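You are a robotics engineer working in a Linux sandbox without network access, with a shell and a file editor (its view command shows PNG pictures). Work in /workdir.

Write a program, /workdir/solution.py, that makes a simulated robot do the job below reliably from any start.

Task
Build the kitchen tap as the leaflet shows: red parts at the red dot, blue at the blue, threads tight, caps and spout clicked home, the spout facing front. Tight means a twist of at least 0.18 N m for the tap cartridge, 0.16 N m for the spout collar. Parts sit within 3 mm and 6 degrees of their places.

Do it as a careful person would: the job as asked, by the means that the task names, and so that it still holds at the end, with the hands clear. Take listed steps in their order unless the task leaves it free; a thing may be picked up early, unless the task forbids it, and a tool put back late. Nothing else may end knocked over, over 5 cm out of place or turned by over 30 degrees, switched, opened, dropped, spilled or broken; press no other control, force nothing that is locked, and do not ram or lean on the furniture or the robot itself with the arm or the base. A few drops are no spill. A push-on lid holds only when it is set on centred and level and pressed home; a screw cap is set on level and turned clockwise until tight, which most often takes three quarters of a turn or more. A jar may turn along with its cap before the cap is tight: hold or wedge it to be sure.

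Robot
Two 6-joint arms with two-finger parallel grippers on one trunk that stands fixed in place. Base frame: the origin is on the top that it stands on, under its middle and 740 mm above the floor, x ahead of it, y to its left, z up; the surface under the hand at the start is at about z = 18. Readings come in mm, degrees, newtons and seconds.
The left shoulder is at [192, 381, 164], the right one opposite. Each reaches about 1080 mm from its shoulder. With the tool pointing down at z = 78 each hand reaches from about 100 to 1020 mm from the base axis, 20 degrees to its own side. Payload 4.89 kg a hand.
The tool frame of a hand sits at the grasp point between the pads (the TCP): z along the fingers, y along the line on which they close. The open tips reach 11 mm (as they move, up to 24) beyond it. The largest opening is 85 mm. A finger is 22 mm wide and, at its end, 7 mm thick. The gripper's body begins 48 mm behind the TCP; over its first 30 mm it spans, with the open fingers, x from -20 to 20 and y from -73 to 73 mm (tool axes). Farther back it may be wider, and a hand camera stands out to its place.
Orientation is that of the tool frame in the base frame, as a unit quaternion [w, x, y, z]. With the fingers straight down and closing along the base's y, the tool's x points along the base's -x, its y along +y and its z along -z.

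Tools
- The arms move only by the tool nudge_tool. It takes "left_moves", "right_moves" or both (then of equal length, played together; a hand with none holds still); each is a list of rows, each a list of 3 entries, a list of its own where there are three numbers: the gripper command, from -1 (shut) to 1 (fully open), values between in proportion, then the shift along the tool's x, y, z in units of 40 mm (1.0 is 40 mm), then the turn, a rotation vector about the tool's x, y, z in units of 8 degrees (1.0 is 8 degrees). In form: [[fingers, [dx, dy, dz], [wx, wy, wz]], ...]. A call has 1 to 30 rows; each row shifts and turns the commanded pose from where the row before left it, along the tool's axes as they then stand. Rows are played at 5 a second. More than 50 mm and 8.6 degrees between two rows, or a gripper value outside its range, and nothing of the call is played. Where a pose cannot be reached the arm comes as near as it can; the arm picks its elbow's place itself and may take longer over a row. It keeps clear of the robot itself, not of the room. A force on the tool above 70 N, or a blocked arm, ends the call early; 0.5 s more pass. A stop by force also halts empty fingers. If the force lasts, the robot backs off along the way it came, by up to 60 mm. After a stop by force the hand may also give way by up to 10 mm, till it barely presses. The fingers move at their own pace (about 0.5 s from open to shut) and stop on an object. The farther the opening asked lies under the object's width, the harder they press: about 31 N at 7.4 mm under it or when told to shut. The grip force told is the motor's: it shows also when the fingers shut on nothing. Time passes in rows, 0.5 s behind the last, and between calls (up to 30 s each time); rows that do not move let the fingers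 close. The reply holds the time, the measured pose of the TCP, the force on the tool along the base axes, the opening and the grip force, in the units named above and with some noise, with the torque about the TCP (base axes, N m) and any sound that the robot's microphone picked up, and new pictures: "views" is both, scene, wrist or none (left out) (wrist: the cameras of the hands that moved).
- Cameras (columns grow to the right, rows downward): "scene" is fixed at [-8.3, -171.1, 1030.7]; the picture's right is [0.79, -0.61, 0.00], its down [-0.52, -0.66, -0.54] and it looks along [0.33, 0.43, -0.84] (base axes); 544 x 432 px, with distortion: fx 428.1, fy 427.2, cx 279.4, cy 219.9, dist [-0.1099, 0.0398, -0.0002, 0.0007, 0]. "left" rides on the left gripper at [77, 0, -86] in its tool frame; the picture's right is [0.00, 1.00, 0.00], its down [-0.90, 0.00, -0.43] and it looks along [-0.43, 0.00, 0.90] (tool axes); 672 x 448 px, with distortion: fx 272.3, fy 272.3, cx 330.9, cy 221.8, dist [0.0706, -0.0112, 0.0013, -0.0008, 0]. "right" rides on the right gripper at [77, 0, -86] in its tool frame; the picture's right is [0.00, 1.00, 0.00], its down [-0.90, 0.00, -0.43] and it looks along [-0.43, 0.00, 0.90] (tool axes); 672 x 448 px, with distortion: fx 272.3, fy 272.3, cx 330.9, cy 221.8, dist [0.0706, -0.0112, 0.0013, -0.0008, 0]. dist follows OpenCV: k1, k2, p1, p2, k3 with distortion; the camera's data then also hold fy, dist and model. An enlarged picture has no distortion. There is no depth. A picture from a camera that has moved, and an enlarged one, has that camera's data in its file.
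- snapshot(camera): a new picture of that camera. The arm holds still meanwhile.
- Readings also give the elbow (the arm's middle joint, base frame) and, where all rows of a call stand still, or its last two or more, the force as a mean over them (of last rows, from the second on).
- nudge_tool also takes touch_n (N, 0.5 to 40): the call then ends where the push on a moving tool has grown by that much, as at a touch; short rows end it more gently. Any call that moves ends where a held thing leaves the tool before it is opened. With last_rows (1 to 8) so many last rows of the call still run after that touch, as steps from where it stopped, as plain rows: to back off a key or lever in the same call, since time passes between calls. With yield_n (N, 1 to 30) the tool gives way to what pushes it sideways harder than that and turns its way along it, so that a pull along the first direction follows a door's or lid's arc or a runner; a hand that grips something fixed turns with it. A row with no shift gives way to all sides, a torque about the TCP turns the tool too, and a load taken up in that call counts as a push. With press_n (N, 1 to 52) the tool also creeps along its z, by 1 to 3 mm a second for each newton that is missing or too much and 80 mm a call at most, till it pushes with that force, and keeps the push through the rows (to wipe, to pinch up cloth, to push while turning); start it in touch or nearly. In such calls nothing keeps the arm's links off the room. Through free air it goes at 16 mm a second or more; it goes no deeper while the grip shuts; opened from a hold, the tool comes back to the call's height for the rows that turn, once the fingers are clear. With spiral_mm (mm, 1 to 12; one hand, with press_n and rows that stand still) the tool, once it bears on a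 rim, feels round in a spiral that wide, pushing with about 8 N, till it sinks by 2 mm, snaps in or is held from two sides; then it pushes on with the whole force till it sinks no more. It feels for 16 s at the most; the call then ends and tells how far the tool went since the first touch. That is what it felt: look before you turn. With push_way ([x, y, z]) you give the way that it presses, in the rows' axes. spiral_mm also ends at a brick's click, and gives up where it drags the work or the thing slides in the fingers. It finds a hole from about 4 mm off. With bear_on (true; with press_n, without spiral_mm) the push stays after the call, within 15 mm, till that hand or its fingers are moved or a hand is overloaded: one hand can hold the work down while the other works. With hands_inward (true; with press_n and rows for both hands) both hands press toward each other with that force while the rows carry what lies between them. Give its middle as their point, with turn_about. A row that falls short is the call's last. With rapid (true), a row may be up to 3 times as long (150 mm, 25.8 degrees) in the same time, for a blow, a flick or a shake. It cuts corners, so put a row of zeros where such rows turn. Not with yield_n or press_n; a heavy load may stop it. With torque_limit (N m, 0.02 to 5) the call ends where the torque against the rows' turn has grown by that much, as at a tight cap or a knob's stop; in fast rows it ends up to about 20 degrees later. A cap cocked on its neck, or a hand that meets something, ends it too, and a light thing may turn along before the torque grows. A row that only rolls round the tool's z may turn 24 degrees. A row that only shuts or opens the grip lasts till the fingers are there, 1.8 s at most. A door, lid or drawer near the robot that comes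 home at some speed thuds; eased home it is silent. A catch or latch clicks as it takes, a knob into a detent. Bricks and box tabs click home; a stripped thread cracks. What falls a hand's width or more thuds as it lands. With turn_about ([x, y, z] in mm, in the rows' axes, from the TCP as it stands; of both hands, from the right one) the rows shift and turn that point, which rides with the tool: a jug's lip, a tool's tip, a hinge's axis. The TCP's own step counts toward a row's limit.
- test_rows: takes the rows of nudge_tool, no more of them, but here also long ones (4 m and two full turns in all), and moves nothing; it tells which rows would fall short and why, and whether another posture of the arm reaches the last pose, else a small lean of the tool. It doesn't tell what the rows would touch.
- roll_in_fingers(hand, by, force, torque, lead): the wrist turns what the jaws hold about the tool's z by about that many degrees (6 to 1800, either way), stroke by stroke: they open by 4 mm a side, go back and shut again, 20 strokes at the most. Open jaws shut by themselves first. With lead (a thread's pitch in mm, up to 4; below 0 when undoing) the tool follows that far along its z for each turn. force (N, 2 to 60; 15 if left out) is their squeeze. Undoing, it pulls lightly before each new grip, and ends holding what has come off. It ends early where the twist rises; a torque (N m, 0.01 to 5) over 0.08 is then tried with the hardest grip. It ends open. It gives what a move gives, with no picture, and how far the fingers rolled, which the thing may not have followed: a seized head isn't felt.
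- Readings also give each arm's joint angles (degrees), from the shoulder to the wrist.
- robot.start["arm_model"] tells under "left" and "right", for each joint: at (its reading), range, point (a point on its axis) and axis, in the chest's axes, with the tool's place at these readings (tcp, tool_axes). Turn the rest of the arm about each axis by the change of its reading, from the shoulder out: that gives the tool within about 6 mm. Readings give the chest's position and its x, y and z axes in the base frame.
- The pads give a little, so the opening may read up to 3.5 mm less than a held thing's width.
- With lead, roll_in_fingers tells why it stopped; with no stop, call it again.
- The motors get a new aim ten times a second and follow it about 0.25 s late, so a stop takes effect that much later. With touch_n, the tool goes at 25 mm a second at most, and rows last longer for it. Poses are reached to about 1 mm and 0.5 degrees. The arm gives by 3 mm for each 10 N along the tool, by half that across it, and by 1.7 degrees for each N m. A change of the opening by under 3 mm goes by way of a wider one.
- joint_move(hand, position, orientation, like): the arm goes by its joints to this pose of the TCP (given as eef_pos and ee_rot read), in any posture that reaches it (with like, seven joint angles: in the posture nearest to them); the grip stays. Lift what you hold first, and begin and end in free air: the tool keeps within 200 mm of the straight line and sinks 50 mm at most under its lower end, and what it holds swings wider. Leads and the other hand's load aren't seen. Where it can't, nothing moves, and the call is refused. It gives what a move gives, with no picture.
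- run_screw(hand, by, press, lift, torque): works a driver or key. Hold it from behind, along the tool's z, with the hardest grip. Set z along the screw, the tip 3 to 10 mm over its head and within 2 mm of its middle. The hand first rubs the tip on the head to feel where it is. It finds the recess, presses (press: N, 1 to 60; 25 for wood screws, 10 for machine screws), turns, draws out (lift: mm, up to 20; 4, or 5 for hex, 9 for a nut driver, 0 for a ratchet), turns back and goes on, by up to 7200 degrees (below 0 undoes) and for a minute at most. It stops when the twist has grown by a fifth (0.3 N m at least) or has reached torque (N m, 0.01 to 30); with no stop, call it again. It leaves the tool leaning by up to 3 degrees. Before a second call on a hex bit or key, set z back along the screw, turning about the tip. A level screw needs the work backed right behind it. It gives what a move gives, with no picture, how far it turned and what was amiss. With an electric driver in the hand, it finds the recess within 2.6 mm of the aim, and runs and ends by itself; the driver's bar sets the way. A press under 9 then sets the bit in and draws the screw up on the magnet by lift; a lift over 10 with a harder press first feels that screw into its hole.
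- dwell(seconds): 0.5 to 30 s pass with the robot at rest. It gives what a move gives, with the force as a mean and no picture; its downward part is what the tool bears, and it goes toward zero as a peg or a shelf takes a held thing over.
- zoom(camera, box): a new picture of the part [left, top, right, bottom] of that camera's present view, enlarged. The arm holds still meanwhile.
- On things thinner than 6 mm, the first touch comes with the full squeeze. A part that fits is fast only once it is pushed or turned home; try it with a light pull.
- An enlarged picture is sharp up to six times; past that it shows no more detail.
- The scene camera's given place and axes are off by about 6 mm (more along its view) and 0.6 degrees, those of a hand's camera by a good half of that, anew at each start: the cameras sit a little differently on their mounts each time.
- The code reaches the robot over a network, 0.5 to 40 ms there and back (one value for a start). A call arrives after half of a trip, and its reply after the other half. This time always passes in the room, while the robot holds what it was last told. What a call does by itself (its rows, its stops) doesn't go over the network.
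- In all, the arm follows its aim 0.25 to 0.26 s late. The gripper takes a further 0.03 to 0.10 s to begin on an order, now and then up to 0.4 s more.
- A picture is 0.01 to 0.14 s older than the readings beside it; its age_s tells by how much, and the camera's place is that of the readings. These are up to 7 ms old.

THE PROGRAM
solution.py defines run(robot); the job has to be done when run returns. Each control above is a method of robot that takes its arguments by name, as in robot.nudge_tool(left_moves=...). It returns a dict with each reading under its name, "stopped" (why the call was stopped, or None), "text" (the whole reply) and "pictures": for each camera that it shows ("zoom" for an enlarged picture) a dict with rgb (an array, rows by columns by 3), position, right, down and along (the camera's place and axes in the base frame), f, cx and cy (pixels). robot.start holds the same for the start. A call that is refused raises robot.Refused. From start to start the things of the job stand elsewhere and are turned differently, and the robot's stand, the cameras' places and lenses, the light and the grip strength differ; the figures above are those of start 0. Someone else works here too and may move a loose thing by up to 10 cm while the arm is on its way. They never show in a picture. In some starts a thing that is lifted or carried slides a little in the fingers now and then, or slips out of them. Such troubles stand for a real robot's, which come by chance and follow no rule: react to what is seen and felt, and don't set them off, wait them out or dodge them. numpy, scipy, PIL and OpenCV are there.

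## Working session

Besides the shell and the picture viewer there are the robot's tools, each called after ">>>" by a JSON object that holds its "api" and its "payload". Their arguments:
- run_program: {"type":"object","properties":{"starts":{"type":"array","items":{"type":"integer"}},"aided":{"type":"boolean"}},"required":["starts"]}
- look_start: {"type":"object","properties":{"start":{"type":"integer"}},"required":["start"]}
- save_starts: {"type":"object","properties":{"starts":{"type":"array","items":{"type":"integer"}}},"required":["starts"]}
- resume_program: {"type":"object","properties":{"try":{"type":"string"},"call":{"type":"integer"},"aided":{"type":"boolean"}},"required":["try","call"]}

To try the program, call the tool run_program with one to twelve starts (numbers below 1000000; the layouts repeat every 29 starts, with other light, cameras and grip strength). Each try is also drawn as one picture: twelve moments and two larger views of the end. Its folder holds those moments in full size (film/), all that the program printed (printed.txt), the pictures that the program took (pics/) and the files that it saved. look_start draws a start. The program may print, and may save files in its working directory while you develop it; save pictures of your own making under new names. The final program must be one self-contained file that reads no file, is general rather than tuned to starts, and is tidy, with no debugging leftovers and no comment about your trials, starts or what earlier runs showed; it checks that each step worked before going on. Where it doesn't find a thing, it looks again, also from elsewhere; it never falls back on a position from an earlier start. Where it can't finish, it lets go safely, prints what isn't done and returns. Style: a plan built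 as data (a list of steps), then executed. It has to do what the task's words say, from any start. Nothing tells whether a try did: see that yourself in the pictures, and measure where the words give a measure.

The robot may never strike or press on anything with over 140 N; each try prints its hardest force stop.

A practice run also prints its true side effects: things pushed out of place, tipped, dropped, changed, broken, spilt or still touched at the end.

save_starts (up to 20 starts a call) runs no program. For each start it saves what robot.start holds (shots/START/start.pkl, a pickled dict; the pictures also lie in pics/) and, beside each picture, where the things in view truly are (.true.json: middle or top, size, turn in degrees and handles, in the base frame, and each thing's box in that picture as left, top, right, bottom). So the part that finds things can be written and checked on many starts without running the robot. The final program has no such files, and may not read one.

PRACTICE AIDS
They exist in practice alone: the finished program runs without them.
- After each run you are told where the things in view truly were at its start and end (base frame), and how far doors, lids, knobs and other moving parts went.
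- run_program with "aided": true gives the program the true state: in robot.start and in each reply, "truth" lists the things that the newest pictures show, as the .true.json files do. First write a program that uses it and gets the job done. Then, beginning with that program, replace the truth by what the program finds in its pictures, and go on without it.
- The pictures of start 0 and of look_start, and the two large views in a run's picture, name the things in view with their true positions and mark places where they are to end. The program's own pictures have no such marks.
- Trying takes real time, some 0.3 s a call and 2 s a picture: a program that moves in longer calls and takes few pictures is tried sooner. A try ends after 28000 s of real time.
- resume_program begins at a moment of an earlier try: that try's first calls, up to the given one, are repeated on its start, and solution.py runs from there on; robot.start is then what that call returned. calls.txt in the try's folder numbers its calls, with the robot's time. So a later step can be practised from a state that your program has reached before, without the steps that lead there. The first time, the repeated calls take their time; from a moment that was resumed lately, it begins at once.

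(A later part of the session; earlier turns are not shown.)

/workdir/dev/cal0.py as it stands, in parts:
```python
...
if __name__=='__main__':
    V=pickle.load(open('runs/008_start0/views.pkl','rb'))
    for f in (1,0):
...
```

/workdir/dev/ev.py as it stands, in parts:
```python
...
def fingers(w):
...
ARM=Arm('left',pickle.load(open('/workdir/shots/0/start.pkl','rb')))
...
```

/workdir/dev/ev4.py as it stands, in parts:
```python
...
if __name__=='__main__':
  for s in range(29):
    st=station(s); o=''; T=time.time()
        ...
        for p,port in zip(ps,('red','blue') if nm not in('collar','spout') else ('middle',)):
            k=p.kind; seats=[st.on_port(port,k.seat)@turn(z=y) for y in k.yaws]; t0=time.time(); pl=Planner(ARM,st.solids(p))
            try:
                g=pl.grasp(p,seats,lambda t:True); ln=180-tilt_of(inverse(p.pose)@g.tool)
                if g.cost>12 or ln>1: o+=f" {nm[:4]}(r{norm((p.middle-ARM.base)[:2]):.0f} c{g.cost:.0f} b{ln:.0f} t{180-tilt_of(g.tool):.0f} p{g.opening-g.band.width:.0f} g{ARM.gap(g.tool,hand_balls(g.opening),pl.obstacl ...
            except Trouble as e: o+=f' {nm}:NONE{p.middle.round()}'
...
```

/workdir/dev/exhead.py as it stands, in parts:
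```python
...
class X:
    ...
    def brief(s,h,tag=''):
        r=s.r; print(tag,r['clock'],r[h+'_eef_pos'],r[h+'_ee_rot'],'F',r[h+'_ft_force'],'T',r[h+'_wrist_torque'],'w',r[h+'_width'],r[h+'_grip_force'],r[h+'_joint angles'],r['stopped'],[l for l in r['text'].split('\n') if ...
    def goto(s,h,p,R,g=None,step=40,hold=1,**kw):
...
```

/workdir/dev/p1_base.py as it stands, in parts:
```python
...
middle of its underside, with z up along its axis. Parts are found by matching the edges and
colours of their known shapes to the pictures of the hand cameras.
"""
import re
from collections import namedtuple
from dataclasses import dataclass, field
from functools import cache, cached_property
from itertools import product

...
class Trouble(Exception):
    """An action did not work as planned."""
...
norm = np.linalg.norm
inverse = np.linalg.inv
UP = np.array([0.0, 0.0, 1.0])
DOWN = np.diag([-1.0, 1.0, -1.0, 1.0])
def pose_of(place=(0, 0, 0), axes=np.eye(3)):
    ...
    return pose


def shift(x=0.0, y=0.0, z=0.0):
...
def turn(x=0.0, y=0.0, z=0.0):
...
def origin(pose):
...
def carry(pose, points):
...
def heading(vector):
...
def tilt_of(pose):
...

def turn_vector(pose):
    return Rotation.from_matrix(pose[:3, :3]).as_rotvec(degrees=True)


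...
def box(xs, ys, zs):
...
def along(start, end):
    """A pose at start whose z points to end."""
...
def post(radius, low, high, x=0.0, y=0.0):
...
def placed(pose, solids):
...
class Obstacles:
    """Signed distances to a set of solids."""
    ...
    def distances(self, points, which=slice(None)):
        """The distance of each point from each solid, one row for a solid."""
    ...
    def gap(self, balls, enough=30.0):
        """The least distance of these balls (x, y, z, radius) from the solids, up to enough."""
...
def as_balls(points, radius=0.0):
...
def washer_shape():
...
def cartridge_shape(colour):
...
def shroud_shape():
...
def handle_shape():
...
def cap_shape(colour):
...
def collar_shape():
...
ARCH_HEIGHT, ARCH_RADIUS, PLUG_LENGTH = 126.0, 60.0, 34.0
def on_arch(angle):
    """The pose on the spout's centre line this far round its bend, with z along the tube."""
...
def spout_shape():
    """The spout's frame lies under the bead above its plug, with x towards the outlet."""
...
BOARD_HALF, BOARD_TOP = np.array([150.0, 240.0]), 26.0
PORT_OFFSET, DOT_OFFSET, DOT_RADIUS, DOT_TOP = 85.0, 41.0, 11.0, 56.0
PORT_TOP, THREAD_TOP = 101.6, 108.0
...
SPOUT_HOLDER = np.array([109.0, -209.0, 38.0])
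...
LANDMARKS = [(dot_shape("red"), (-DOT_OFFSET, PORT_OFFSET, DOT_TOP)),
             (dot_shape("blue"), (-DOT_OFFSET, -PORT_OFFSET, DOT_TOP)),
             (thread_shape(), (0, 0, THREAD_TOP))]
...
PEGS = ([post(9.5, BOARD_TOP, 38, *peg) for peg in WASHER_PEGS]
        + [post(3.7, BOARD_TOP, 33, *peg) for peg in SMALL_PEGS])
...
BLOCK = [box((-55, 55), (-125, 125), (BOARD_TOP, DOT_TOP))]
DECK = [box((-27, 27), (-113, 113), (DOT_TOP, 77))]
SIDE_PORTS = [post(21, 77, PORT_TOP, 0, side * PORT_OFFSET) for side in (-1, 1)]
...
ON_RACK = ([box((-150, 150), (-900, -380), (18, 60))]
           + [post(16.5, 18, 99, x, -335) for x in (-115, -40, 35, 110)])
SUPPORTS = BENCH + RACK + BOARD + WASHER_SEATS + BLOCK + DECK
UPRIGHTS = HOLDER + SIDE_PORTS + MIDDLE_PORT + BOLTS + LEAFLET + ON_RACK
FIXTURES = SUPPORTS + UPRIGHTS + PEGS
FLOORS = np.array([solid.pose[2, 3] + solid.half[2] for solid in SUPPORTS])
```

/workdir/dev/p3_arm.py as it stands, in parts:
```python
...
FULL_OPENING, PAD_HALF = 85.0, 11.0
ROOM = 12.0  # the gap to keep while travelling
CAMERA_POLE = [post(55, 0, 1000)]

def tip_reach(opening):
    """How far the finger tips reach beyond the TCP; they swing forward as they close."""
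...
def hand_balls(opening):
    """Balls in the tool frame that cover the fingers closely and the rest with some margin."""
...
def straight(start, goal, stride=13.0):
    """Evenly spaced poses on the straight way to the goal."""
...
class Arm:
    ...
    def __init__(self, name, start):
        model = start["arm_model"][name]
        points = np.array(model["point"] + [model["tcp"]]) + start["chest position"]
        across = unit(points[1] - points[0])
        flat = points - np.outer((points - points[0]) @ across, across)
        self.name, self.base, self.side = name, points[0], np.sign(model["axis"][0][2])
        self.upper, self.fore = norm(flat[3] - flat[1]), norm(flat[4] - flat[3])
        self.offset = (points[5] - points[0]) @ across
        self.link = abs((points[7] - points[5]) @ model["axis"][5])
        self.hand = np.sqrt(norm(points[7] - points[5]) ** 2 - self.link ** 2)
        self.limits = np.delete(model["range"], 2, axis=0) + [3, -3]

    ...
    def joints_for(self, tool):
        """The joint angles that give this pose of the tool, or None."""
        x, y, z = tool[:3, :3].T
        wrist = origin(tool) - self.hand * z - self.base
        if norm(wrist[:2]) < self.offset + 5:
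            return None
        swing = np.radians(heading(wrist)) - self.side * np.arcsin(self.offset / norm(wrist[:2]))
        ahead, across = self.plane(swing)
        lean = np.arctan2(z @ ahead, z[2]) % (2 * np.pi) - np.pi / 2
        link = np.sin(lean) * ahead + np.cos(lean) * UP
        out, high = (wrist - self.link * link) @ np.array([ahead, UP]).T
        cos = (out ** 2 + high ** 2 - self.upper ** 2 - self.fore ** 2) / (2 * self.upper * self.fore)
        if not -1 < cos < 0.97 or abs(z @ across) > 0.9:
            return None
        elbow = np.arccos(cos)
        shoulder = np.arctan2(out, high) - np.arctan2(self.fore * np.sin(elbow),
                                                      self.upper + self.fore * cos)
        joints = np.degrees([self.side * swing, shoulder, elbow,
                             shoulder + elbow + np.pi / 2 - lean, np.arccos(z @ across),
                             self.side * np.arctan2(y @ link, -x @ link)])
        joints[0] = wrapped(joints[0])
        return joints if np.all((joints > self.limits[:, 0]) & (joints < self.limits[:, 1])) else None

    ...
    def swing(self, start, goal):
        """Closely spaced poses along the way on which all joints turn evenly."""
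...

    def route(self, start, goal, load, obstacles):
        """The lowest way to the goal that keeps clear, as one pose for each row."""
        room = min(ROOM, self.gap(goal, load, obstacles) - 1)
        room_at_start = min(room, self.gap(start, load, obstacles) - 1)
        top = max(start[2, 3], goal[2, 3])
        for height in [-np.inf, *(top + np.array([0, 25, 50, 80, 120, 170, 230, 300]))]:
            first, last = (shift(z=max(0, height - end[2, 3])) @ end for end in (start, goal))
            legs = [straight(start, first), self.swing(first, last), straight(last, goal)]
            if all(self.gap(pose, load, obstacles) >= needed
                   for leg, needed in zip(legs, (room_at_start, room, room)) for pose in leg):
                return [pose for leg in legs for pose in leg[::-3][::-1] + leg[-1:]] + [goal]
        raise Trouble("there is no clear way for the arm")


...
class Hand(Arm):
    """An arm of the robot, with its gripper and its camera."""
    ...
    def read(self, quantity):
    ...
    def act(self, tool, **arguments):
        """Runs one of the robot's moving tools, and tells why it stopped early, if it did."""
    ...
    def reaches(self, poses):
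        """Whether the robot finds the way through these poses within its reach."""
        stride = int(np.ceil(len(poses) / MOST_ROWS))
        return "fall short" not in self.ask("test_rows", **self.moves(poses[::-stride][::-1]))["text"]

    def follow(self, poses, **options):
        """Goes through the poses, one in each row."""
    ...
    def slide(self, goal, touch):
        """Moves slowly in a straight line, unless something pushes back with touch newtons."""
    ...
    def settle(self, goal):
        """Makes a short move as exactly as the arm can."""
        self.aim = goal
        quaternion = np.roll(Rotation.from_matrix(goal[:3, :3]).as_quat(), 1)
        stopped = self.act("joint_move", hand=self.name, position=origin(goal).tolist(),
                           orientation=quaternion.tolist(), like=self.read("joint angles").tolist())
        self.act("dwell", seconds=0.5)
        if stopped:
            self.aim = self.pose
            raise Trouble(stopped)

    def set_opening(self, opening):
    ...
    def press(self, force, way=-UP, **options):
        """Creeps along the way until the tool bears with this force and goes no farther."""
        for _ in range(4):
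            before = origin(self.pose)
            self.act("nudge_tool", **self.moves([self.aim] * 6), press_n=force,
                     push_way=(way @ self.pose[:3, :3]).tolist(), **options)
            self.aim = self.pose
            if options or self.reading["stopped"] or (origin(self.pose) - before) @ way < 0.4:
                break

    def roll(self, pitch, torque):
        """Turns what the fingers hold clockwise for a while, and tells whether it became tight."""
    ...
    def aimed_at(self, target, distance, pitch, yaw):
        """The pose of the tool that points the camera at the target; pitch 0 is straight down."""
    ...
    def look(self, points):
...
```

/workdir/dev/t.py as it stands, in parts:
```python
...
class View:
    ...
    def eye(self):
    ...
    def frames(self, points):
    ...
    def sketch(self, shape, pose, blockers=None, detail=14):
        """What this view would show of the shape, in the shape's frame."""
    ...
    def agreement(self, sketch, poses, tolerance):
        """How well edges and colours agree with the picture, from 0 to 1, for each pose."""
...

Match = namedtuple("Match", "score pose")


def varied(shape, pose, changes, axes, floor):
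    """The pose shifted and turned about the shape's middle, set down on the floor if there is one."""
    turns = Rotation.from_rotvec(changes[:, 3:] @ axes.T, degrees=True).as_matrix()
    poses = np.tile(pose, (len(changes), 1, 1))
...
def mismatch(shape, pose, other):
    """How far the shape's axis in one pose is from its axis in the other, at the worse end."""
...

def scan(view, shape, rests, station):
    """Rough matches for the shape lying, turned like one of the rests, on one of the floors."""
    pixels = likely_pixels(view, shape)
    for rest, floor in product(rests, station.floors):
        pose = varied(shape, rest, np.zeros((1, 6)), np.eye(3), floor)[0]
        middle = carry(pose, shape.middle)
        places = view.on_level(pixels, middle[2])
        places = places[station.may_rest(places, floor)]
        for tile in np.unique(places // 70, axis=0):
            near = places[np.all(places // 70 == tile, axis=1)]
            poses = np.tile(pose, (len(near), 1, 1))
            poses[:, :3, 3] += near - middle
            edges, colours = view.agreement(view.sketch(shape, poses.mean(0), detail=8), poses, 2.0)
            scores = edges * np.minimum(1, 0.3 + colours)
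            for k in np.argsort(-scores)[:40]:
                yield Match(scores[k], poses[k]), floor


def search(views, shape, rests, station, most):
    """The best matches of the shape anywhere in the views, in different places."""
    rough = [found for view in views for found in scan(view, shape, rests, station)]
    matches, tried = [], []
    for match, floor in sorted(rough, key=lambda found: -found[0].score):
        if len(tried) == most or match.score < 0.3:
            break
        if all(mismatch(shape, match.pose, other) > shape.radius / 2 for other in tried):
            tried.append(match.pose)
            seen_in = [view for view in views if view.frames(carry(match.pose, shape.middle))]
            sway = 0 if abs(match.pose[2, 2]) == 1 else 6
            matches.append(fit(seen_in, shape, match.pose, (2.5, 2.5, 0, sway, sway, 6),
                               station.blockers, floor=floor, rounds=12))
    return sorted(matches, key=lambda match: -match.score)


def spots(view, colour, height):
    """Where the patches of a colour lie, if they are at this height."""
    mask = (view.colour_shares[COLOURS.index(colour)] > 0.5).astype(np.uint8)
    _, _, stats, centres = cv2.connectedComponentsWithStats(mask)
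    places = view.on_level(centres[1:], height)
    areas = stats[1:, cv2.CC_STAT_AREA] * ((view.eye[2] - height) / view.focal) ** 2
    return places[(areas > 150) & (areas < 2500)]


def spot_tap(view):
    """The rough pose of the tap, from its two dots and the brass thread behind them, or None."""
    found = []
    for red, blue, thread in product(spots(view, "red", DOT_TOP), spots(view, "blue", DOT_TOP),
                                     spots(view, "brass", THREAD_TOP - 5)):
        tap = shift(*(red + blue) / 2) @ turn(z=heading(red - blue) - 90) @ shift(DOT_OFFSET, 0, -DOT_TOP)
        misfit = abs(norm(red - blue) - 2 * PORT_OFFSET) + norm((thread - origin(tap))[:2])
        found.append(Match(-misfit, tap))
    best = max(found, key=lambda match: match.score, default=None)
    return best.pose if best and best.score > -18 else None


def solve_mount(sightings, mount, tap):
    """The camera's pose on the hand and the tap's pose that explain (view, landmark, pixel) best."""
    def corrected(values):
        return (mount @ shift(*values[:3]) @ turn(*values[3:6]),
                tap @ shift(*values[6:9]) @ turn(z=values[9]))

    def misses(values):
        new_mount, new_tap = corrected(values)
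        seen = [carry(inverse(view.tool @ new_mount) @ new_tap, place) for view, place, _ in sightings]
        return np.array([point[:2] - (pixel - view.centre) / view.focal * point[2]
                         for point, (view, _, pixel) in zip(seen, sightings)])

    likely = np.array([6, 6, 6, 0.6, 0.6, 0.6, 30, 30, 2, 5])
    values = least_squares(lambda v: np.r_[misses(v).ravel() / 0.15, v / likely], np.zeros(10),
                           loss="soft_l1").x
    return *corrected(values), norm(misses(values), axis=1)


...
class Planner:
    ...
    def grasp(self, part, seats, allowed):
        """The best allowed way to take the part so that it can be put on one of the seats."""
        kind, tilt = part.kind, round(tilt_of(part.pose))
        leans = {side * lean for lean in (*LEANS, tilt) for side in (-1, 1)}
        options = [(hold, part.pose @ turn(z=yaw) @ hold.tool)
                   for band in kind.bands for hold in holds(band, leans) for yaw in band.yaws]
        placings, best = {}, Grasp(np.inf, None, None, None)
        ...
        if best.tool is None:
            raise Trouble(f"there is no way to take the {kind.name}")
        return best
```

View /workdir/dev/v.png

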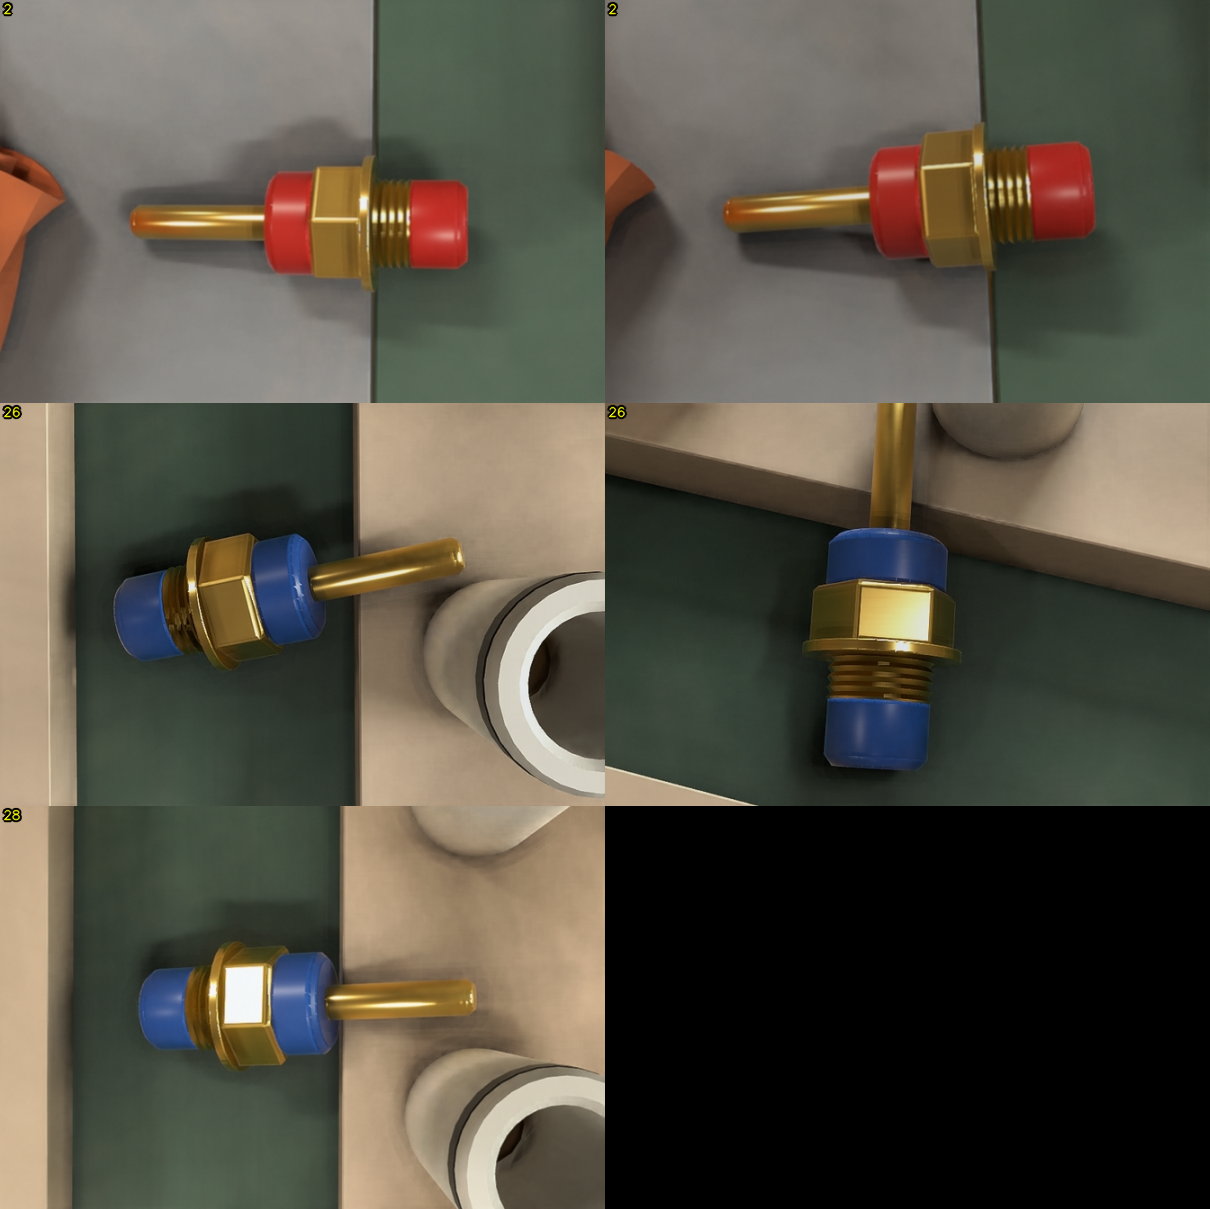

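```bash
cd /workdir/dev; python3 - <<'E'
s=open('p3_arm.py').read()
i=s.index("    def route(self"); j=s.index("# -----",i)
s=s[:i]+'''    def routes(self, start, goal, load, obstacles):
        """The ways to the goal that keep clear, from the lowest, with one pose for each row."""
        room = min(ROOM, self.gap(goal, load, obstacles) - 1)
        room_at_start = min(room, self.gap(start, load, obstacles) - 1.5)
        far = norm((origin(goal) - origin(start))[:2]) > 40
        top = max(start[2, 3], goal[2, 3], far * TRAVEL_HEIGHT)
        for height in top + np.array([0, 25, 50, 80, 120, 170, 230, 300]):
            first, last = (shift(z=height - end[2, 3]) @ end for end in (start, goal))
            legs = [straight(start, first), self.swing(first, last), straight(last, goal)]
            if room > 0 and all(self.gap(pose, load, obstacles) >= needed for leg, needed
                                in zip(legs, (room_at_start, room, room)) for pose in leg):
                yield [pose for leg in legs for pose in leg[::-3][::-1] + leg[-1:]] + [goal] * 2


'''+s[j:]
s=s.replace("ROOM = 12.0  # the gap to keep while travelling\n","ROOM, TRAVEL_HEIGHT = 12.0, 150.0  # the gap to keep while travelling, and the least height\n")
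open('p3_arm.py','w').write(s)
s=open('p1_base.py').read()
s=s.replace("[post(16.5, 18, 99, x, -335)","[post(21, 18, 103, x, -335)")
open('p1_base.py','w').write(s)
s=open('p2_vision.py').read()
s=s.replace('''def scan(view, shape, rests, station):''','''def scan(view, shape, rests, floors, station):''').replace("product(rests, station.floors)","product(rests, floors)")
i=s.index("def search("); j=s.index("def spots(")
s=s[:i]+'''def search(views, shape, rests, floors, station, most):
    """The best matches of the shape anywhere in the views, in different poses."""
    rough = [found for view in views for found in scan(view, shape, rests, floors, station)]
    matches, tried = [], []
    for match, floor in sorted(rough, key=lambda found: -found[0].score):
        if len(tried) == most or match.score < 0.3:
            break
        if all(mismatch(shape, match.pose, other) > shape.radius / 2 for other in tried):
            tried.append(match.pose)
            seen_in = [view for view in views if view.frames(carry(match.pose, shape.middle))]
            sway = 0 if abs(match.pose[2, 2]) == 1 else 6
            matches.append(fit(seen_in or views, shape, match.pose, (2.5, 2.5, 0, sway, sway, 6),
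                               station.solids(), floor=floor, rounds=12))
    return sorted(matches, key=lambda match: -match.score)


'''+s[j:]
s=s.replace('''Match = namedtuple("Match", "score pose")
''','''Match = namedtuple("Match", "score pose")


def best_of(matches):
    return max(matches, key=lambda match: match.score, default=Match(-np.inf, None))
''')
s=s.replace('''    best = max(found, key=lambda match: match.score, default=None)
    return best.pose if best and best.score > -18 else None''','''    best = best_of(found)
    return best.pose if best.score > -18 else None''')
open('p2_vision.py','w').write(s)
E
cat > p4_parts.py <<'E'


# ---------------------------------------------------------------------------------------------
# The parts, and what is known of the work station
# ---------------------------------------------------------------------------------------------

ALL_ROUND, CROSSWISE, DIAGONAL = range(0, 360, 15), range(0, 360, 90), range(45, 360, 90)
UPRIGHT = [np.eye(4)]
TOPPLED = [turn(y=180)] + [turn(z=yaw) @ turn(y=90) for yaw in range(0, 360, 20)]

# Where the pads may close on a part: its width there, the heights between which they should touch,
# the lowest height for their tips, the hand's possible turns, and the distance from the part's
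# axis. A band without a height for the tips only serves to lay the part aside.
Band = namedtuple("Band", "width low high tips yaws x", defaults=(None, ALL_ROUND, 0))
Thread = namedtuple("Thread", "pitch torque")


@dataclass(frozen=True, eq=False)
class Kind:
    """A kind of part. Its heights on the tap: just clear of it, pushed on, and fully home."""
    name: str
    shape: Shape
    bands: list
    entry: float
    seat: float
    home: float
    rests: list  # how it usually lies
    odd_rests: list  # how it may lie after a fall
    yaws: range = ALL_ROUND  # how it may be turned on the tap
    push: float = 6.0
    squeeze: float = 8.0
    thread: Thread = None


def cartridge_kind(colour):
    lying = [turn(z=yaw) @ turn(y=tilt) for tilt in (100, 77) for yaw in range(0, 360, 12)]
    bands = [Band(23, 35, 42, 34), Band(8, 52, 62, 44.5), Band(30, 20, 22)]
    return Kind(f"{colour} cartridge", cartridge_shape(colour), bands,
                entry=103, seat=90.4, home=83, rests=UPRIGHT + lying, odd_rests=[],
                thread=Thread(pitch=2, torque=0.26))


def cap_kind(colour):
    return Kind(f"{colour} cap", cap_shape(colour), [Band(20.5, 5, 12, 3.5), Band(20.5, 3, 12)],
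                entry=159, seat=145.5, home=145.5, rests=UPRIGHT, odd_rests=TOPPLED, push=14)


WASHER = Kind("washer", washer_shape(), [Band(31.6, 0.5, 2.5, -2.5)],
              entry=104.1, seat=104.1, home=100, rests=UPRIGHT, odd_rests=[], push=3, squeeze=5)
SHROUD = Kind("shroud", shroud_shape(), [Band(39, 8, 17, 6.5), Band(39, 4, 14)],
              entry=159, seat=103.6, home=103.6, rests=UPRIGHT, odd_rests=TOPPLED)
HANDLE = Kind("handle", handle_shape(), [Band(58, 6, 12, 3.5, CROSSWISE)],
              entry=159, seat=130, home=130, rests=[turn(z=yaw) for yaw in range(0, 90, 10)],
              odd_rests=[], yaws=DIAGONAL)
COLLAR = Kind("collar", collar_shape(), [Band(41.5, 9, 17, 7.5), Band(41.5, 4, 14)],
              entry=108, seat=100.3, home=94, rests=UPRIGHT, odd_rests=TOPPLED,
              thread=Thread(pitch=1.5, torque=0.24))
SPOUT = Kind("spout", spout_shape(), [Band(21, 140, 160, 136, [0], x=6)],
             entry=146, seat=112, home=112, rests=[], odd_rests=[], yaws=[180], push=16)
CARTRIDGE = {colour: cartridge_kind(colour) for colour in ("red", "blue")}
CAP = {colour: cap_kind(colour) for colour in ("red", "blue")}
PORTS = {"red": PORT_OFFSET, "blue": -PORT_OFFSET, "middle": 0.0}

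# A kind comes before those that could be mistaken for a piece of it.
SEARCH_ORDER = [*CARTRIDGE.values(), COLLAR, HANDLE, WASHER, SHROUD, *CAP.values()]


@dataclass(eq=False)
class Part:
    kind: Kind
    pose: np.ndarray

    @property
    def middle(self):
        return carry(self.pose, self.kind.shape.middle)

    @property
    def bottom(self):
        return carry(self.pose, self.kind.shape.hull)[:, 2].min()

    @property
    def solids(self):
        return placed(self.pose, self.kind.shape.solids)

    def surroundings(self, margin):
        """The corners of a space round the part."""
        return self.middle + np.vstack([np.eye(3), -np.eye(3)]) * (self.kind.shape.radius + margin)


def resting(kind, pose, floor):
    """The pose set down on the floor; a slight tilt is taken for none."""
    tilt = tilt_of(pose)
    if tilt < 3:
        axes = turn(z=heading(pose[:3, 0]) if kind.shape.period else 0)
    else:
        axes = pose if kind.shape.period else turn(z=heading(pose[:3, 2])) @ turn(y=tilt)
    pose = pose_of(carry(pose, kind.shape.middle), axes) @ shift(*-kind.shape.middle)
    return shift(z=floor - Part(kind, pose).bottom) @ pose


class Station:
    """Where the tap stands, which parts lie loose, and which are on the tap."""

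    def __init__(self, tap):
        self.tap, self.loose, self.built = tap, [], {}

    def on_port(self, port, height):
        return self.tap @ shift(0, PORTS[port], height)

    def in_holder(self, yaw):
        """The pose of the spout that stands in its holder, where it leans towards its outlet."""
        return shift(*carry(self.tap, SPOUT_HOLDER)) @ turn(z=yaw) @ turn(y=2.3)

    def solids(self, without=None):
        parts = [part for part in [*self.loose, *self.built.values()] if part is not without]
        return placed(self.tap, FIXTURES) + CAMERA_POLE + [s for part in parts for s in part.solids]

    def may_rest(self, places, floor):
        """At which of these places the middle of a part could be that lies on this floor."""
        x, y, _ = carry(inverse(self.tap), places).T
        over = Obstacles(placed(self.tap, SUPPORTS)).distances(places * [1, 1, 0] + (floor + 2) * UP)
        taken = placed(self.tap, UPRIGHTS) + [solid for part in self.loose for solid in part.solids]
        free = Obstacles(taken).distances(places).min(0) > 4
        return free & (abs(over.min(0) - 2) < 1.5) & (abs(y) < 480) & (x > -400) & (x < 260)

    def free_spots(self, count):
        """The places on the board that have the most room round them."""
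        places = carry(self.tap, list(product(range(-100, 101, 20), range(-200, 201, 20), [BOARD_TOP])))
        things = placed(self.tap, UPRIGHTS + BLOCK + PEGS) + [s for p in self.loose for s in p.solids]
        room = Obstacles(things).distances(places + 20 * UP).min(0)
        for _ in range(count):
            spot = places[np.argmax(room)]
            room = np.minimum(room, norm(places - spot, axis=1) / 3)
            yield spot


# ---------------------------------------------------------------------------------------------
# Planning how to take a part and how to set it down
# ---------------------------------------------------------------------------------------------

HOVER = 80.0  # how far the hand stands back from a part to look at it
LEAST_GAP, GOOD_GAP = 1.2, 6.0
RELEASE_PLAY = 9.0  # how much the fingers open to let go

Hold = namedtuple("Hold", "cost band tool")
Grasp = namedtuple("Grasp", "cost band tool opening")
Placing = namedtuple("Placing", "cost tool")
Target = namedtuple("Target", "seats rise")  # the poses that will do, and the way down to them


def cheapest(*choices):
    return min(choices, key=lambda choice: choice.cost)


def tip_poses(band, lean):
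    """Where the middle of the finger tips could be, in the part's frame, with the hand leaning."""
    leaning, side = turn(y=lean) @ DOWN, -1 if lean < 0 else 1
    if band.tips is None:
        return [shift(z=(band.low + band.high) / 2) @ leaning @ shift(x, 0, depth)
                for x in (0, -4, 4) for depth in (4, 7)]
    return [shift(side * overhang, 0, band.tips) @ leaning @ shift(side * PAD_HALF)
            for overhang in (11, 9, 7, 5, 3, 1, -0.5, -2, -3.5, -5, -7) if abs(lean) <= 100]


def holds(band, leans):
    """Poses of the tool in the part's frame in which the pads cover the band well."""
    line = np.linspace((0, 0, band.low), (0, 0, band.high), 7)
    for tips in (tips for lean in leans for tips in tip_poses(band, lean)):
        x, _, z = carry(inverse(tips), line).T
        cover = np.clip(np.minimum(PAD_HALF - abs(x), -z) / 4, 0, 1).mean()
        if cover > 0.6:
            yield Hold(25 * (1 - cover) + abs(x.mean()) / 2 + 100 / band.width, band,
                       shift(band.x) @ tips @ shift(z=-tip_reach(band.width)))


def lean_cost(tool):
    lean = np.degrees(np.arccos(np.clip(-tool[2, 2], -1, 1)))
    return lean / 10 + (lean / 15) ** 2


class Planner:
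    """Weighs poses of the hand among the solids round it; barred poses have been found wanting."""

    def __init__(self, hand, solids, barred):
        self.hand, self.obstacles, self.barred = hand, Obstacles(solids), barred

    def strain(self, tool):
        """A cost that favours an upright hand, an unturned wrist and the hand's present turn."""
        joints = self.hand.joints_for(tool)
        if joints is None or any(alike(tool, pose, 15) for pose in self.barred):
            return np.inf
        return lean_cost(tool) + abs(joints[5]) / 60 + 2 * (not alike(tool, self.hand.aim, 200))

    def crowding(self, stations):
        """A cost that grows as the hand, in these (pose, opening), comes closer to things."""
        least = GOOD_GAP
        for tool, opening in stations:
            least = min(least, self.hand.gap(tool, hand_balls(opening), self.obstacles))
            if least < LEAST_GAP:
                return np.inf
        return (GOOD_GAP - least) ** 2 / 2 + GOOD_GAP - least

    def placing(self, target, held, width):
        """The best pose of the tool that brings the held part down on the target."""
        tools = [seat @ inverse(held) for seat in target.seats]
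        best = Placing(np.inf, None)
        for strain, tool in sorted(zip(map(self.strain, tools), tools), key=lambda pair: pair[0]):
            if strain + 1 < best.cost:
                way = [(shift(z=up) @ tool, round(width + RELEASE_PLAY))
                       for up in np.linspace(3, target.rise + HOVER, 4)]
                best = cheapest(best, Placing(strain + self.crowding(way), tool))
        return best

    def grasp(self, part, bands, target):
        """The best way to take the part by one of the bands so that it can go on the target."""
        leans = {side * lean for lean in (*range(0, 180, 10), round(tilt_of(part.pose)))
                 for side in (-1, 1)}
        options = [(hold, part.pose @ turn(z=yaw) @ hold.tool)
                   for band in bands for hold in holds(band, leans) for yaw in band.yaws]
        placings, best = {}, Grasp(np.inf, None, None, None)
        for hold, tool in sorted(options, key=lambda option: option[0].cost + lean_cost(option[1])):
            width, cost = hold.band.width, hold.cost + placings.get(id(hold), 0)
            if tool[2, 2] > -0.4 or cost + lean_cost(tool) >= best.cost:
                continue
            lift = [(shift(z=up) @ tool, width) for up in (0, 30, 60)]
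            for opening, extra in ((width + 13, 0), (width + 7, 5)):
                approach = [(tool @ shift(z=-back), opening) for back in (0, 12, 25, 50, HOVER)]
                taking = self.strain(tool) + extra
                if cost + taking < best.cost:
                    taking += self.crowding(lift[:1] + approach + lift[1:])
                if cost + taking < best.cost:
                    if id(hold) not in placings:
                        placings[id(hold)] = self.placing(target, inverse(hold.tool), width).cost
                    best = cheapest(best, Grasp(hold.cost + placings[id(hold)] + taking, hold.band,
                                                tool, opening))
        return best
E
python3 - <<'E'
s=open('p1_base.py').read()
s=s.replace('''def turn_vector(pose):''','''def alike(pose, other, distance):
    """Whether two poses are turned much the same way and lie within this distance."""
    change = pose - other
    return abs(change[:3, :3]).max() < 0.1 and norm(origin(change)) < distance


def turn_vector(pose):''')
open('p1_base.py','w').write(s)
E
cat > p5_task.py <<'E'


# ---------------------------------------------------------------------------------------------
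# Getting about and finding things
# ---------------------------------------------------------------------------------------------

PARKING = shift(300, -680, 420) @ DOWN
UNEXPLORED = [box((-2000, 2000), (-2000, 2000), (0, 270))]
LOOKOUTS = [(380, 320), (420, 0), (380, 640), (620, 320), (420, -250)]
CALIBRATION_VIEWS = [(240, 0, 0), (260, 30, 75), (250, 45, 35), (250, 45, -35), (260, 30, -75)]
SURVEY_VIEWS = [(545, 12, 0), (500, 20, 55), (500, 20, -55)]  # distance, pitch and yaw
LIKELY, SURE = 0.36, 0.66  # how well a part has to match from afar, and from close by


class Scout:
    """Moves the working hand about and keeps track of where things are."""

    def __init__(self, robot, wanted):
        self.hand, self.idle_hand = Hand("left", robot), Hand("right", robot)
        self.wanted = wanted  # (kind, port) for each part of the tap
        self.station = None
        self.held = None  # the part in the fingers, with its pose in the tool frame
        self.mistaken = []  # matches from afar that a closer look did not bear out

    def way_to(self, goal, onward=()):
        """A clear way to the goal from which the onward poses are in reach, or None."""
        hand, load = self.hand, hand_balls(round(self.hand.width))
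        if self.held:
            load = np.vstack([load, as_balls(carry(self.held.pose, self.held.kind.shape.hull))])
        solids = self.station.solids() if self.station else UNEXPLORED + CAMERA_POLE
        routes = hand.routes(hand.aim, goal, load, Obstacles(solids))
        return next((way for way in islice(routes, 0, 5, 2) if hand.reaches([*way, *onward])), None)

    def face(self, target, distance, pitch, yaw):
        """Points the camera at the target, from this side or from the nearest that is open."""
        for farther, tip, swivel in product((1, 1.25), (0, -12, 12, -24), (0, 30, -30, 60, -60)):
            way = self.way_to(self.hand.aimed_at(target, farther * distance, pitch + tip, yaw + swivel))
            if way:
                return self.hand.follow(way)
        raise Trouble("the camera cannot be brought to see the place")

    def park_idle_hand(self):
        hand = self.idle_hand
        height = max(PARKING[2, 3], hand.aim[2, 3])
        raised = shift(z=height - hand.aim[2, 3]) @ hand.aim
        hand.follow(straight(hand.aim, raised) + hand.swing(raised, PARKING)[::-3][::-1])

    def find_tap(self):
        for x, y in LOOKOUTS:
            self.face((x, y, BOARD_TOP), 580, 10, 0)
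            tap = spot_tap(self.hand.look(list(product((x - 230, x + 140), (y - 380, y + 380), [DOT_TOP]))))
            if tap is not None:
                self.station = Station(tap)
                return self.find_spout()
        raise Trouble("the tap's body is not in sight")

    def find_spout(self):
        """Looks how the spout stands in its holder."""
        station = self.station
        station.loose = [part for part in station.loose if part.kind is not SPOUT]
        above = carry(station.tap, SPOUT_HOLDER + 100 * UP)
        self.face(above, 420, 15, -30)
        views = [self.hand.look(above + 140 * np.vstack([np.eye(3), -np.eye(3)]))]
        guesses = [Match(views[0].agreement(views[0].sketch(SPOUT.shape, pose), pose[None], 4).prod(), pose)
                   for pose in map(station.in_holder, range(0, 360, 6))]
        match = best_of(fit(views, SPOUT.shape, guess.pose, (4, 4, 1, 0.5, 0.5, 4), station.solids())
                        for guess in sorted(guesses, key=lambda guess: -guess.score)[:3])
        note("spout", match.score, heading(match.pose[:3, 0]))
        if match.score > LIKELY:
            station.loose.append(Part(SPOUT, station.in_holder(heading(match.pose[:3, 0]))))

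    def calibrate(self):
        """Finds out exactly how the camera sits on the hand and where the tap is."""
        hand, station = self.hand, self.station
        first_guess, sightings = (hand.mount, station.tap), []
        marked = [*product((-65, -15), (-112, 112), [DOT_TOP]), (25, 0, THREAD_TOP)]
        for viewpoint in [(480, 10, 0), *CALIBRATION_VIEWS]:
            self.face(carry(station.tap, (-30, 0, DOT_TOP)), *viewpoint)
            view = hand.look(carry(station.tap, marked))
            for shape, place in LANDMARKS:
                pose = station.tap @ shift(*place)
                match = fit([view], shape, pose, (3, 3, 5, 0, 0, 0), placed(station.tap, DECK + SIDE_PORTS),
                            axes=along(view.eye, origin(pose))[:3, :3])
                if match.score > SURE:
                    seen = carry(inverse(view.camera), origin(match.pose))
                    sightings.append((view.tool, place, seen[:2] / seen[2]))
            if sightings:
                hand.mount, station.tap, misses = solve_mount(sightings, *first_guess)
        if len(sightings) < 9 or np.median(misses) > 0.4:
            raise Trouble("the camera could not be calibrated on the tap")
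        note("calibrated", len(sightings), np.median(misses), misses.max(), origin(station.tap), heading(station.tap[:3, 0]))

    def survey(self, viewpoint, thorough_for=None):
        """Looks over the work station for all small parts that are not on the tap yet."""
        station, views = self.station, []
        for side in (-1, 1):
            self.face(carry(station.tap, (30, side * 190, BOARD_TOP)), *viewpoint)
            views += [self.hand.look(carry(station.tap, list(product(xs, (-40 * side, 420 * side), [BOARD_TOP]))))
                      for xs in ((-120, 170), (-360, -70))]
        missing = Counter(kind for kind, port in self.wanted if (kind, port) not in station.built)
        station.loose = [part for part in station.loose if part.kind not in SEARCH_ORDER]
        for kind in filter(missing.get, SEARCH_ORDER):
            rests, floors = kind.rests, USUAL_FLOORS
            if kind is thorough_for:
                rests, floors = rests + kind.odd_rests, FLOORS
            for match in search(views, kind.shape, rests, floors, station, missing[kind] + 3):
                part = Part(kind, match.pose)
                rivals = station.loose + [other for other in self.mistaken if other.kind is kind]
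                if (missing[kind] and match.score > LIKELY
                        and all(norm(part.middle - other.middle) > 14 for other in rivals)):
                    station.loose.append(part)
                    missing[kind] -= 1
                    note("  seen", kind.name, match.score, part.middle, tilt_of(part.pose))

    def measure(self, part, views):
        """Corrects the pose of a loose part, and tells whether the views really show it."""
        kind, blockers = part.kind, self.station.solids(without=part)
        if kind is SPOUT:
            match = fit(views, kind.shape, part.pose, (2, 2, 1, 0.5, 0.5, 3), blockers)
            outlet = carry(match.pose @ on_arch(150), (0, 0, 0))
            part.pose = self.station.in_holder(heading(outlet - carry(self.station.tap, SPOUT_HOLDER)))
            note("measure", kind.name, match.score, heading(part.pose[:3, 0]), origin(match.pose) - origin(part.pose))
            return match.score > LIKELY
        floor = FLOORS[np.argmin(abs(FLOORS - part.bottom))]
        match = fit(views, kind.shape, part.pose, (2.5, 2.5, 0.3, 10, 10, 6), blockers, floor=floor, rounds=20)
        note("measure", kind.name, match.score, carry(match.pose, kind.shape.middle), tilt_of(match.pose), floor)
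        if match.score > SURE:
            part.pose = resting(kind, match.pose, floor)
        return match.score > SURE

    def find(self, kind, near):
        """A loose part of this kind, and the close view that shows it."""
        station, surveys = self.station, iter(SURVEY_VIEWS)
        while True:
            known = [part for part in station.loose if part.kind is kind]
            if known:
                part = min(known, key=lambda part: norm(part.middle - near))
                self.face(part.middle, 210 + kind.shape.radius, 0, 0)
                view = self.hand.look(part.surroundings(15))
                if self.measure(part, [view]):
                    return part, view
                station.loose.remove(part)
                self.mistaken.append(part)
            viewpoint = next(surveys, None)
            if viewpoint is None:
                self.mistaken = []
                raise Trouble(f"no {kind.name} is to be seen")
            if kind is SPOUT:
                self.find_spout()
            else:
                self.survey(viewpoint, thorough_for=kind)


# ---------------------------------------------------------------------------------------------
# Building
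# ---------------------------------------------------------------------------------------------

class Builder(Scout):
    """Takes the parts and fits them on the tap."""

    def planner(self, without=None):
        return Planner(self.hand, self.station.solids(without), self.barred)

    def __init__(self, robot, wanted):
        super().__init__(robot, wanted)
        self.barred = []  # poses of the tool that were out of reach or did not work

    def plan_taking(self, part, target):
        """A grasp and its target: the given one, else a spot where the part can be taken better."""
        kind, planner = part.kind, self.planner(without=part)
        fitting = [band for band in kind.bands if band.tips is not None]
        grasp = planner.grasp(part, fitting, target)
        if grasp.band:
            return grasp, target
        tilts = [0] if tilt_of(part.pose) < 60 else [100 if kind.thread and kind is not COLLAR else 90]
        for spot, tilt, yaw in product(self.station.free_spots(3), tilts, range(180, 540, 60)):
            pose = shift(*spot) @ turn(z=yaw) @ turn(y=tilt) @ shift(*-kind.shape.middle)
            aside = Target([resting(kind, pose, BOARD_TOP)], 0)
            if not kind.shape.period:
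                aside = Target([aside.seats[0] @ turn(z=roll) for roll in (0, 180)], 0)
            if planner.grasp(Part(kind, aside.seats[0]), fitting, target).band:
                grasp = planner.grasp(part, kind.bands, aside)
                if grasp.band:
                    return grasp, aside
        raise Trouble(f"there is no way to take the {kind.name}")

    def take(self, kind, target):
        """Picks up a part of this kind, and tells which target it is held for."""
        hand = self.hand
        part, overview = self.find(kind, origin(target.seats[0]))
        looks = 0
        for _ in range(12):
            grasp, goal = self.plan_taking(part, target)
            hover = grasp.tool @ shift(z=-HOVER)
            note("grasp", grasp.cost, grasp.band.width, grasp.opening, 180 - tilt_of(grasp.tool), 180 - tilt_of(inverse(part.pose) @ grasp.tool), goal is target)
            if looks and alike(hand.aim, hover, 12):
                break
            way = self.way_to(hover, onward=[grasp.tool])
            if not way:
                self.barred.append(grasp.tool)
                continue
            hand.opening = grasp.opening
            hand.follow(way)
            looks += 1
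            if not self.measure(part, [overview, hand.look(part.surroundings(15))]):
                raise Trouble(f"the {kind.name} is no longer where it was")
        else:
            raise Trouble(f"the {kind.name} is out of reach")
        if hand.opening != grasp.opening:
            hand.set_opening(grasp.opening)
        hand.settle(grasp.tool @ shift(z=10 - HOVER))
        hand.slide(grasp.tool @ shift(z=-4), touch=8)
        hand.settle(grasp.tool)
        off = origin(inverse(hand.pose) @ grasp.tool)
        hand.set_opening(max(0, grasp.band.width - kind.squeeze))
        note("closed", hand.width, grasp.band.width, off, hand.read("ft_force"), hand.read("grip_force"))
        if abs(hand.width - grasp.band.width) > 3:
            self.barred.append(grasp.tool)
            raise Trouble(f"the fingers did not close on the {kind.name}")
        self.held, self.grip = Part(kind, shift(off[0], 0, off[2]) @ inverse(grasp.tool) @ part.pose), hand.width
        self.station.loose.remove(part)
        hand.slide(shift(z=PLUG_LENGTH + 12 if kind is SPOUT else 18) @ hand.aim, touch=20)
        return goal

    def check_hold(self):
        """Looks how the part sits between the fingers."""
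        hand, kind = self.hand, self.held.kind
        if hand.width < self.grip - 3:
            raise Trouble(f"the {kind.name} slipped out of the fingers")
        part = Part(kind, hand.pose @ self.held.pose)
        view = hand.look(part.surroundings(10))
        sway = 30 / kind.shape.radius
        firm, slid = (fit([view], kind.shape, part.pose, (mm, 0.3, mm, sway / 3, mm * sway, 0.5), [],
                          axes=hand.pose[:3, :3], rounds=20) for mm in (0.6, 4))
        for match in firm, slid:
            change = inverse(hand.pose) @ match.pose
            note("in hand", kind.name, match.score, carry(change, kind.shape.middle) - self.held.middle, turn_vector(change @ inverse(self.held.pose)))
        match = slid if slid.score > firm.score + 0.04 else firm
        if match.score < LIKELY:
            raise Trouble(f"the {kind.name} is not to be seen between the fingers")
        self.held.pose = inverse(hand.pose) @ match.pose

    def bring_over(self, target):
        """Carries the held part to just above the target."""
        hand, looks = self.hand, 0
        for _ in range(12):
            tool = self.planner().placing(target, self.held.pose, self.grip).tool
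            if tool is None:
                break
            above = shift(z=target.rise + 20) @ tool
            if looks and alike(hand.aim, above, 6):
                return hand.settle(shift(z=target.rise + 3) @ tool)
            way = self.way_to(above, onward=[tool])
            if not way:
                self.barred.append(tool)
                continue
            hand.follow(way)
            self.check_hold()
            looks += 1
        raise Trouble(f"the {self.held.kind.name} cannot be brought to its place")

    def push_on(self, target, force):
        """Pushes the held part down on the target, feeling round for the way in if need be."""
        hand = self.hand

        def excess():
            return (hand.pose @ self.held.pose)[2, 3] - target.seats[0][2, 3]

        note("over", origin(hand.pose @ self.held.pose) - origin(target.seats[0]), 180 - tilt_of(hand.pose))
        hand.clicked = False
        hand.press(force)
        note("pressed", excess(), hand.clicked, hand.read("ft_force"))
        if excess() > 2:
            hand.press(force, spiral_mm=3)
            hand.press(force)
            note("spiral", excess(), hand.clicked, hand.read("ft_force"))
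        if excess() > 2:
            raise Trouble(f"the {self.held.kind.name} stopped {excess():.0f} mm short of its seat")

    def let_go(self):
        """Opens the fingers, and tells where the part was left."""
        part, self.held = Part(self.held.kind, self.hand.pose @ self.held.pose), None
        self.hand.set_opening(self.grip + RELEASE_PLAY)
        return part

    def back_off(self):
        self.hand.aim = self.hand.pose
        self.hand.follow(straight(self.hand.aim, shift(z=HOVER) @ self.hand.aim, stride=10))

    def set_on(self, kind, port):
        """Fetches a part and pushes it on its port, and keeps hold of it."""
        seat = self.station.on_port(port, kind.seat)
        target = Target([seat @ turn(z=yaw) for yaw in kind.yaws], kind.entry - kind.seat)
        for _ in range(3):
            if not self.held:
                self.goal = self.take(kind, target)
            self.bring_over(self.goal)
            if self.goal.seats[0][2, 3] == seat[2, 3]:
                return self.push_on(target, kind.push)
            self.push_on(self.goal, 3)
            self.station.loose.append(self.let_go())
            self.back_off()
        raise Trouble(f"the {kind.name} cannot be taken in a way that fits")

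    def inspect(self, kind, port):
        """Steps back and looks whether the part sits where it should."""
        part = self.station.built[kind, port]
        part.pose = self.station.on_port(port, kind.home) @ turn(z=kind.yaws[0])
        self.back_off()
        self.hand.follow([self.hand.aim] * 2)
        view = self.hand.look(part.surroundings(10))
        match = fit([view], kind.shape, part.pose, (1.5, 1.5, 1.5, 4, 4, 4), self.station.solids(without=part))
        change = inverse(part.pose) @ match.pose
        note("inspect", kind.name, match.score, origin(change), turn_vector(change))

    def place(self, kind, port):
        self.set_on(kind, port)
        self.station.built[kind, port] = self.let_go()
        self.inspect(kind, port)

    def click_in(self, kind, port):
        self.set_on(kind, port)
        if not self.hand.clicked:
            self.hand.press(25)
        if not self.hand.clicked:
            raise Trouble(f"the {kind.name} did not click")
        self.station.built[kind, port] = self.let_go()
        self.inspect(kind, port)

    def start_thread(self, kind, port):
        self.set_on(kind, port)
        self.station.built[kind, port] = self.let_go()

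    def tighten(self, kind, port):
        hand, part, band = self.hand, self.station.built[kind, port], kind.bands[0]
        seat = self.station.on_port(port, min(kind.seat, part.pose[2, 3] + 1))
        held = inverse(shift(z=band.tips + tip_reach(band.width)) @ DOWN)
        tool = self.planner(without=part).placing(Target([seat @ turn(z=yaw) for yaw in ALL_ROUND], 0), held, band.width).tool
        if not alike(hand.pose, tool, 4):
            self.back_off()
            hand.opening = band.width + 13
            way = self.way_to(shift(z=60) @ tool, onward=[tool])
            if not way:
                self.barred.append(tool)
                raise Trouble(f"the {kind.name} is out of reach")
            hand.follow(way)
            hand.settle(shift(z=50) @ tool)
            hand.slide(shift(z=3) @ tool, touch=8)
        hand.settle(tool)
        hand.set_opening(band.width - kind.squeeze)
        note("regrip", hand.width, hand.read("ft_force"))
        hand.press(kind.push)
        for _ in range(4):
            note("before roll", (hand.pose @ held)[2, 3])
            tight = hand.roll(*kind.thread)
            part.pose = self.station.on_port(port, (hand.pose @ held)[2, 3])
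            note("rolled", tight, part.pose[2, 3], hand.reading["text"].split("\n")[-4:])
            if tight:
                return self.inspect(kind, port)
        raise Trouble(f"the {kind.name} does not become tight")

    def recover(self):
        """Brings the hand into the open after an action has failed."""
        hand = self.hand
        hand.act("dwell", seconds=1)
        hand.aim = hand.pose
        if self.held and hand.width < self.grip - 3:
            self.held = None
        if not self.held:
            hand.set_opening(min(FULL_OPENING, hand.width + RELEASE_PLAY * (hand.read("grip_force") > 3)))
        if hand.pose[2, 3] < 330:
            self.back_off()


def note(*words):
    pass


# ---------------------------------------------------------------------------------------------
# The plan
# ---------------------------------------------------------------------------------------------

Step = namedtuple("Step", "action arguments", defaults=((),))
SIDES = ("red", "blue")
PLAN = [
    Step(Builder.park_idle_hand),
    Step(Builder.find_tap),
    Step(Builder.calibrate),
    *[Step(Builder.place, (WASHER, side)) for side in SIDES],
    *[Step(action, (CARTRIDGE[side], side))
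      for side in SIDES for action in (Builder.start_thread, Builder.tighten)],
    *[Step(Builder.place, (SHROUD, side)) for side in SIDES],
    *[Step(Builder.place, (HANDLE, side)) for side in SIDES],
    *[Step(Builder.click_in, (CAP[side], side)) for side in SIDES],
    Step(Builder.start_thread, (COLLAR, "middle")),
    Step(Builder.tighten, (COLLAR, "middle")),
    Step(Builder.click_in, (SPOUT, "middle")),
]
ATTEMPTS = 5


def described(step):
    words = step.action.__name__.replace("_", " ")
    return "{}: {.name} ({} port)".format(words, *step.arguments) if step.arguments else words


def carry_out(builder, step):
    """Tries the step until it works, and tells whether it did."""
    for attempt in range(ATTEMPTS):
        try:
            note("==", described(step))
            if attempt:
                builder.recover()
            step.action(builder, *step.arguments)
            return True
        except Trouble as trouble:
            print(f"{described(step)}: {trouble}")
            note("TROUBLE", trouble)
    return False


def run(robot):
    builder = Builder(robot, {step.arguments for step in PLAN if step.arguments})
    for number, step in enumerate(PLAN):
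        if not carry_out(builder, step):
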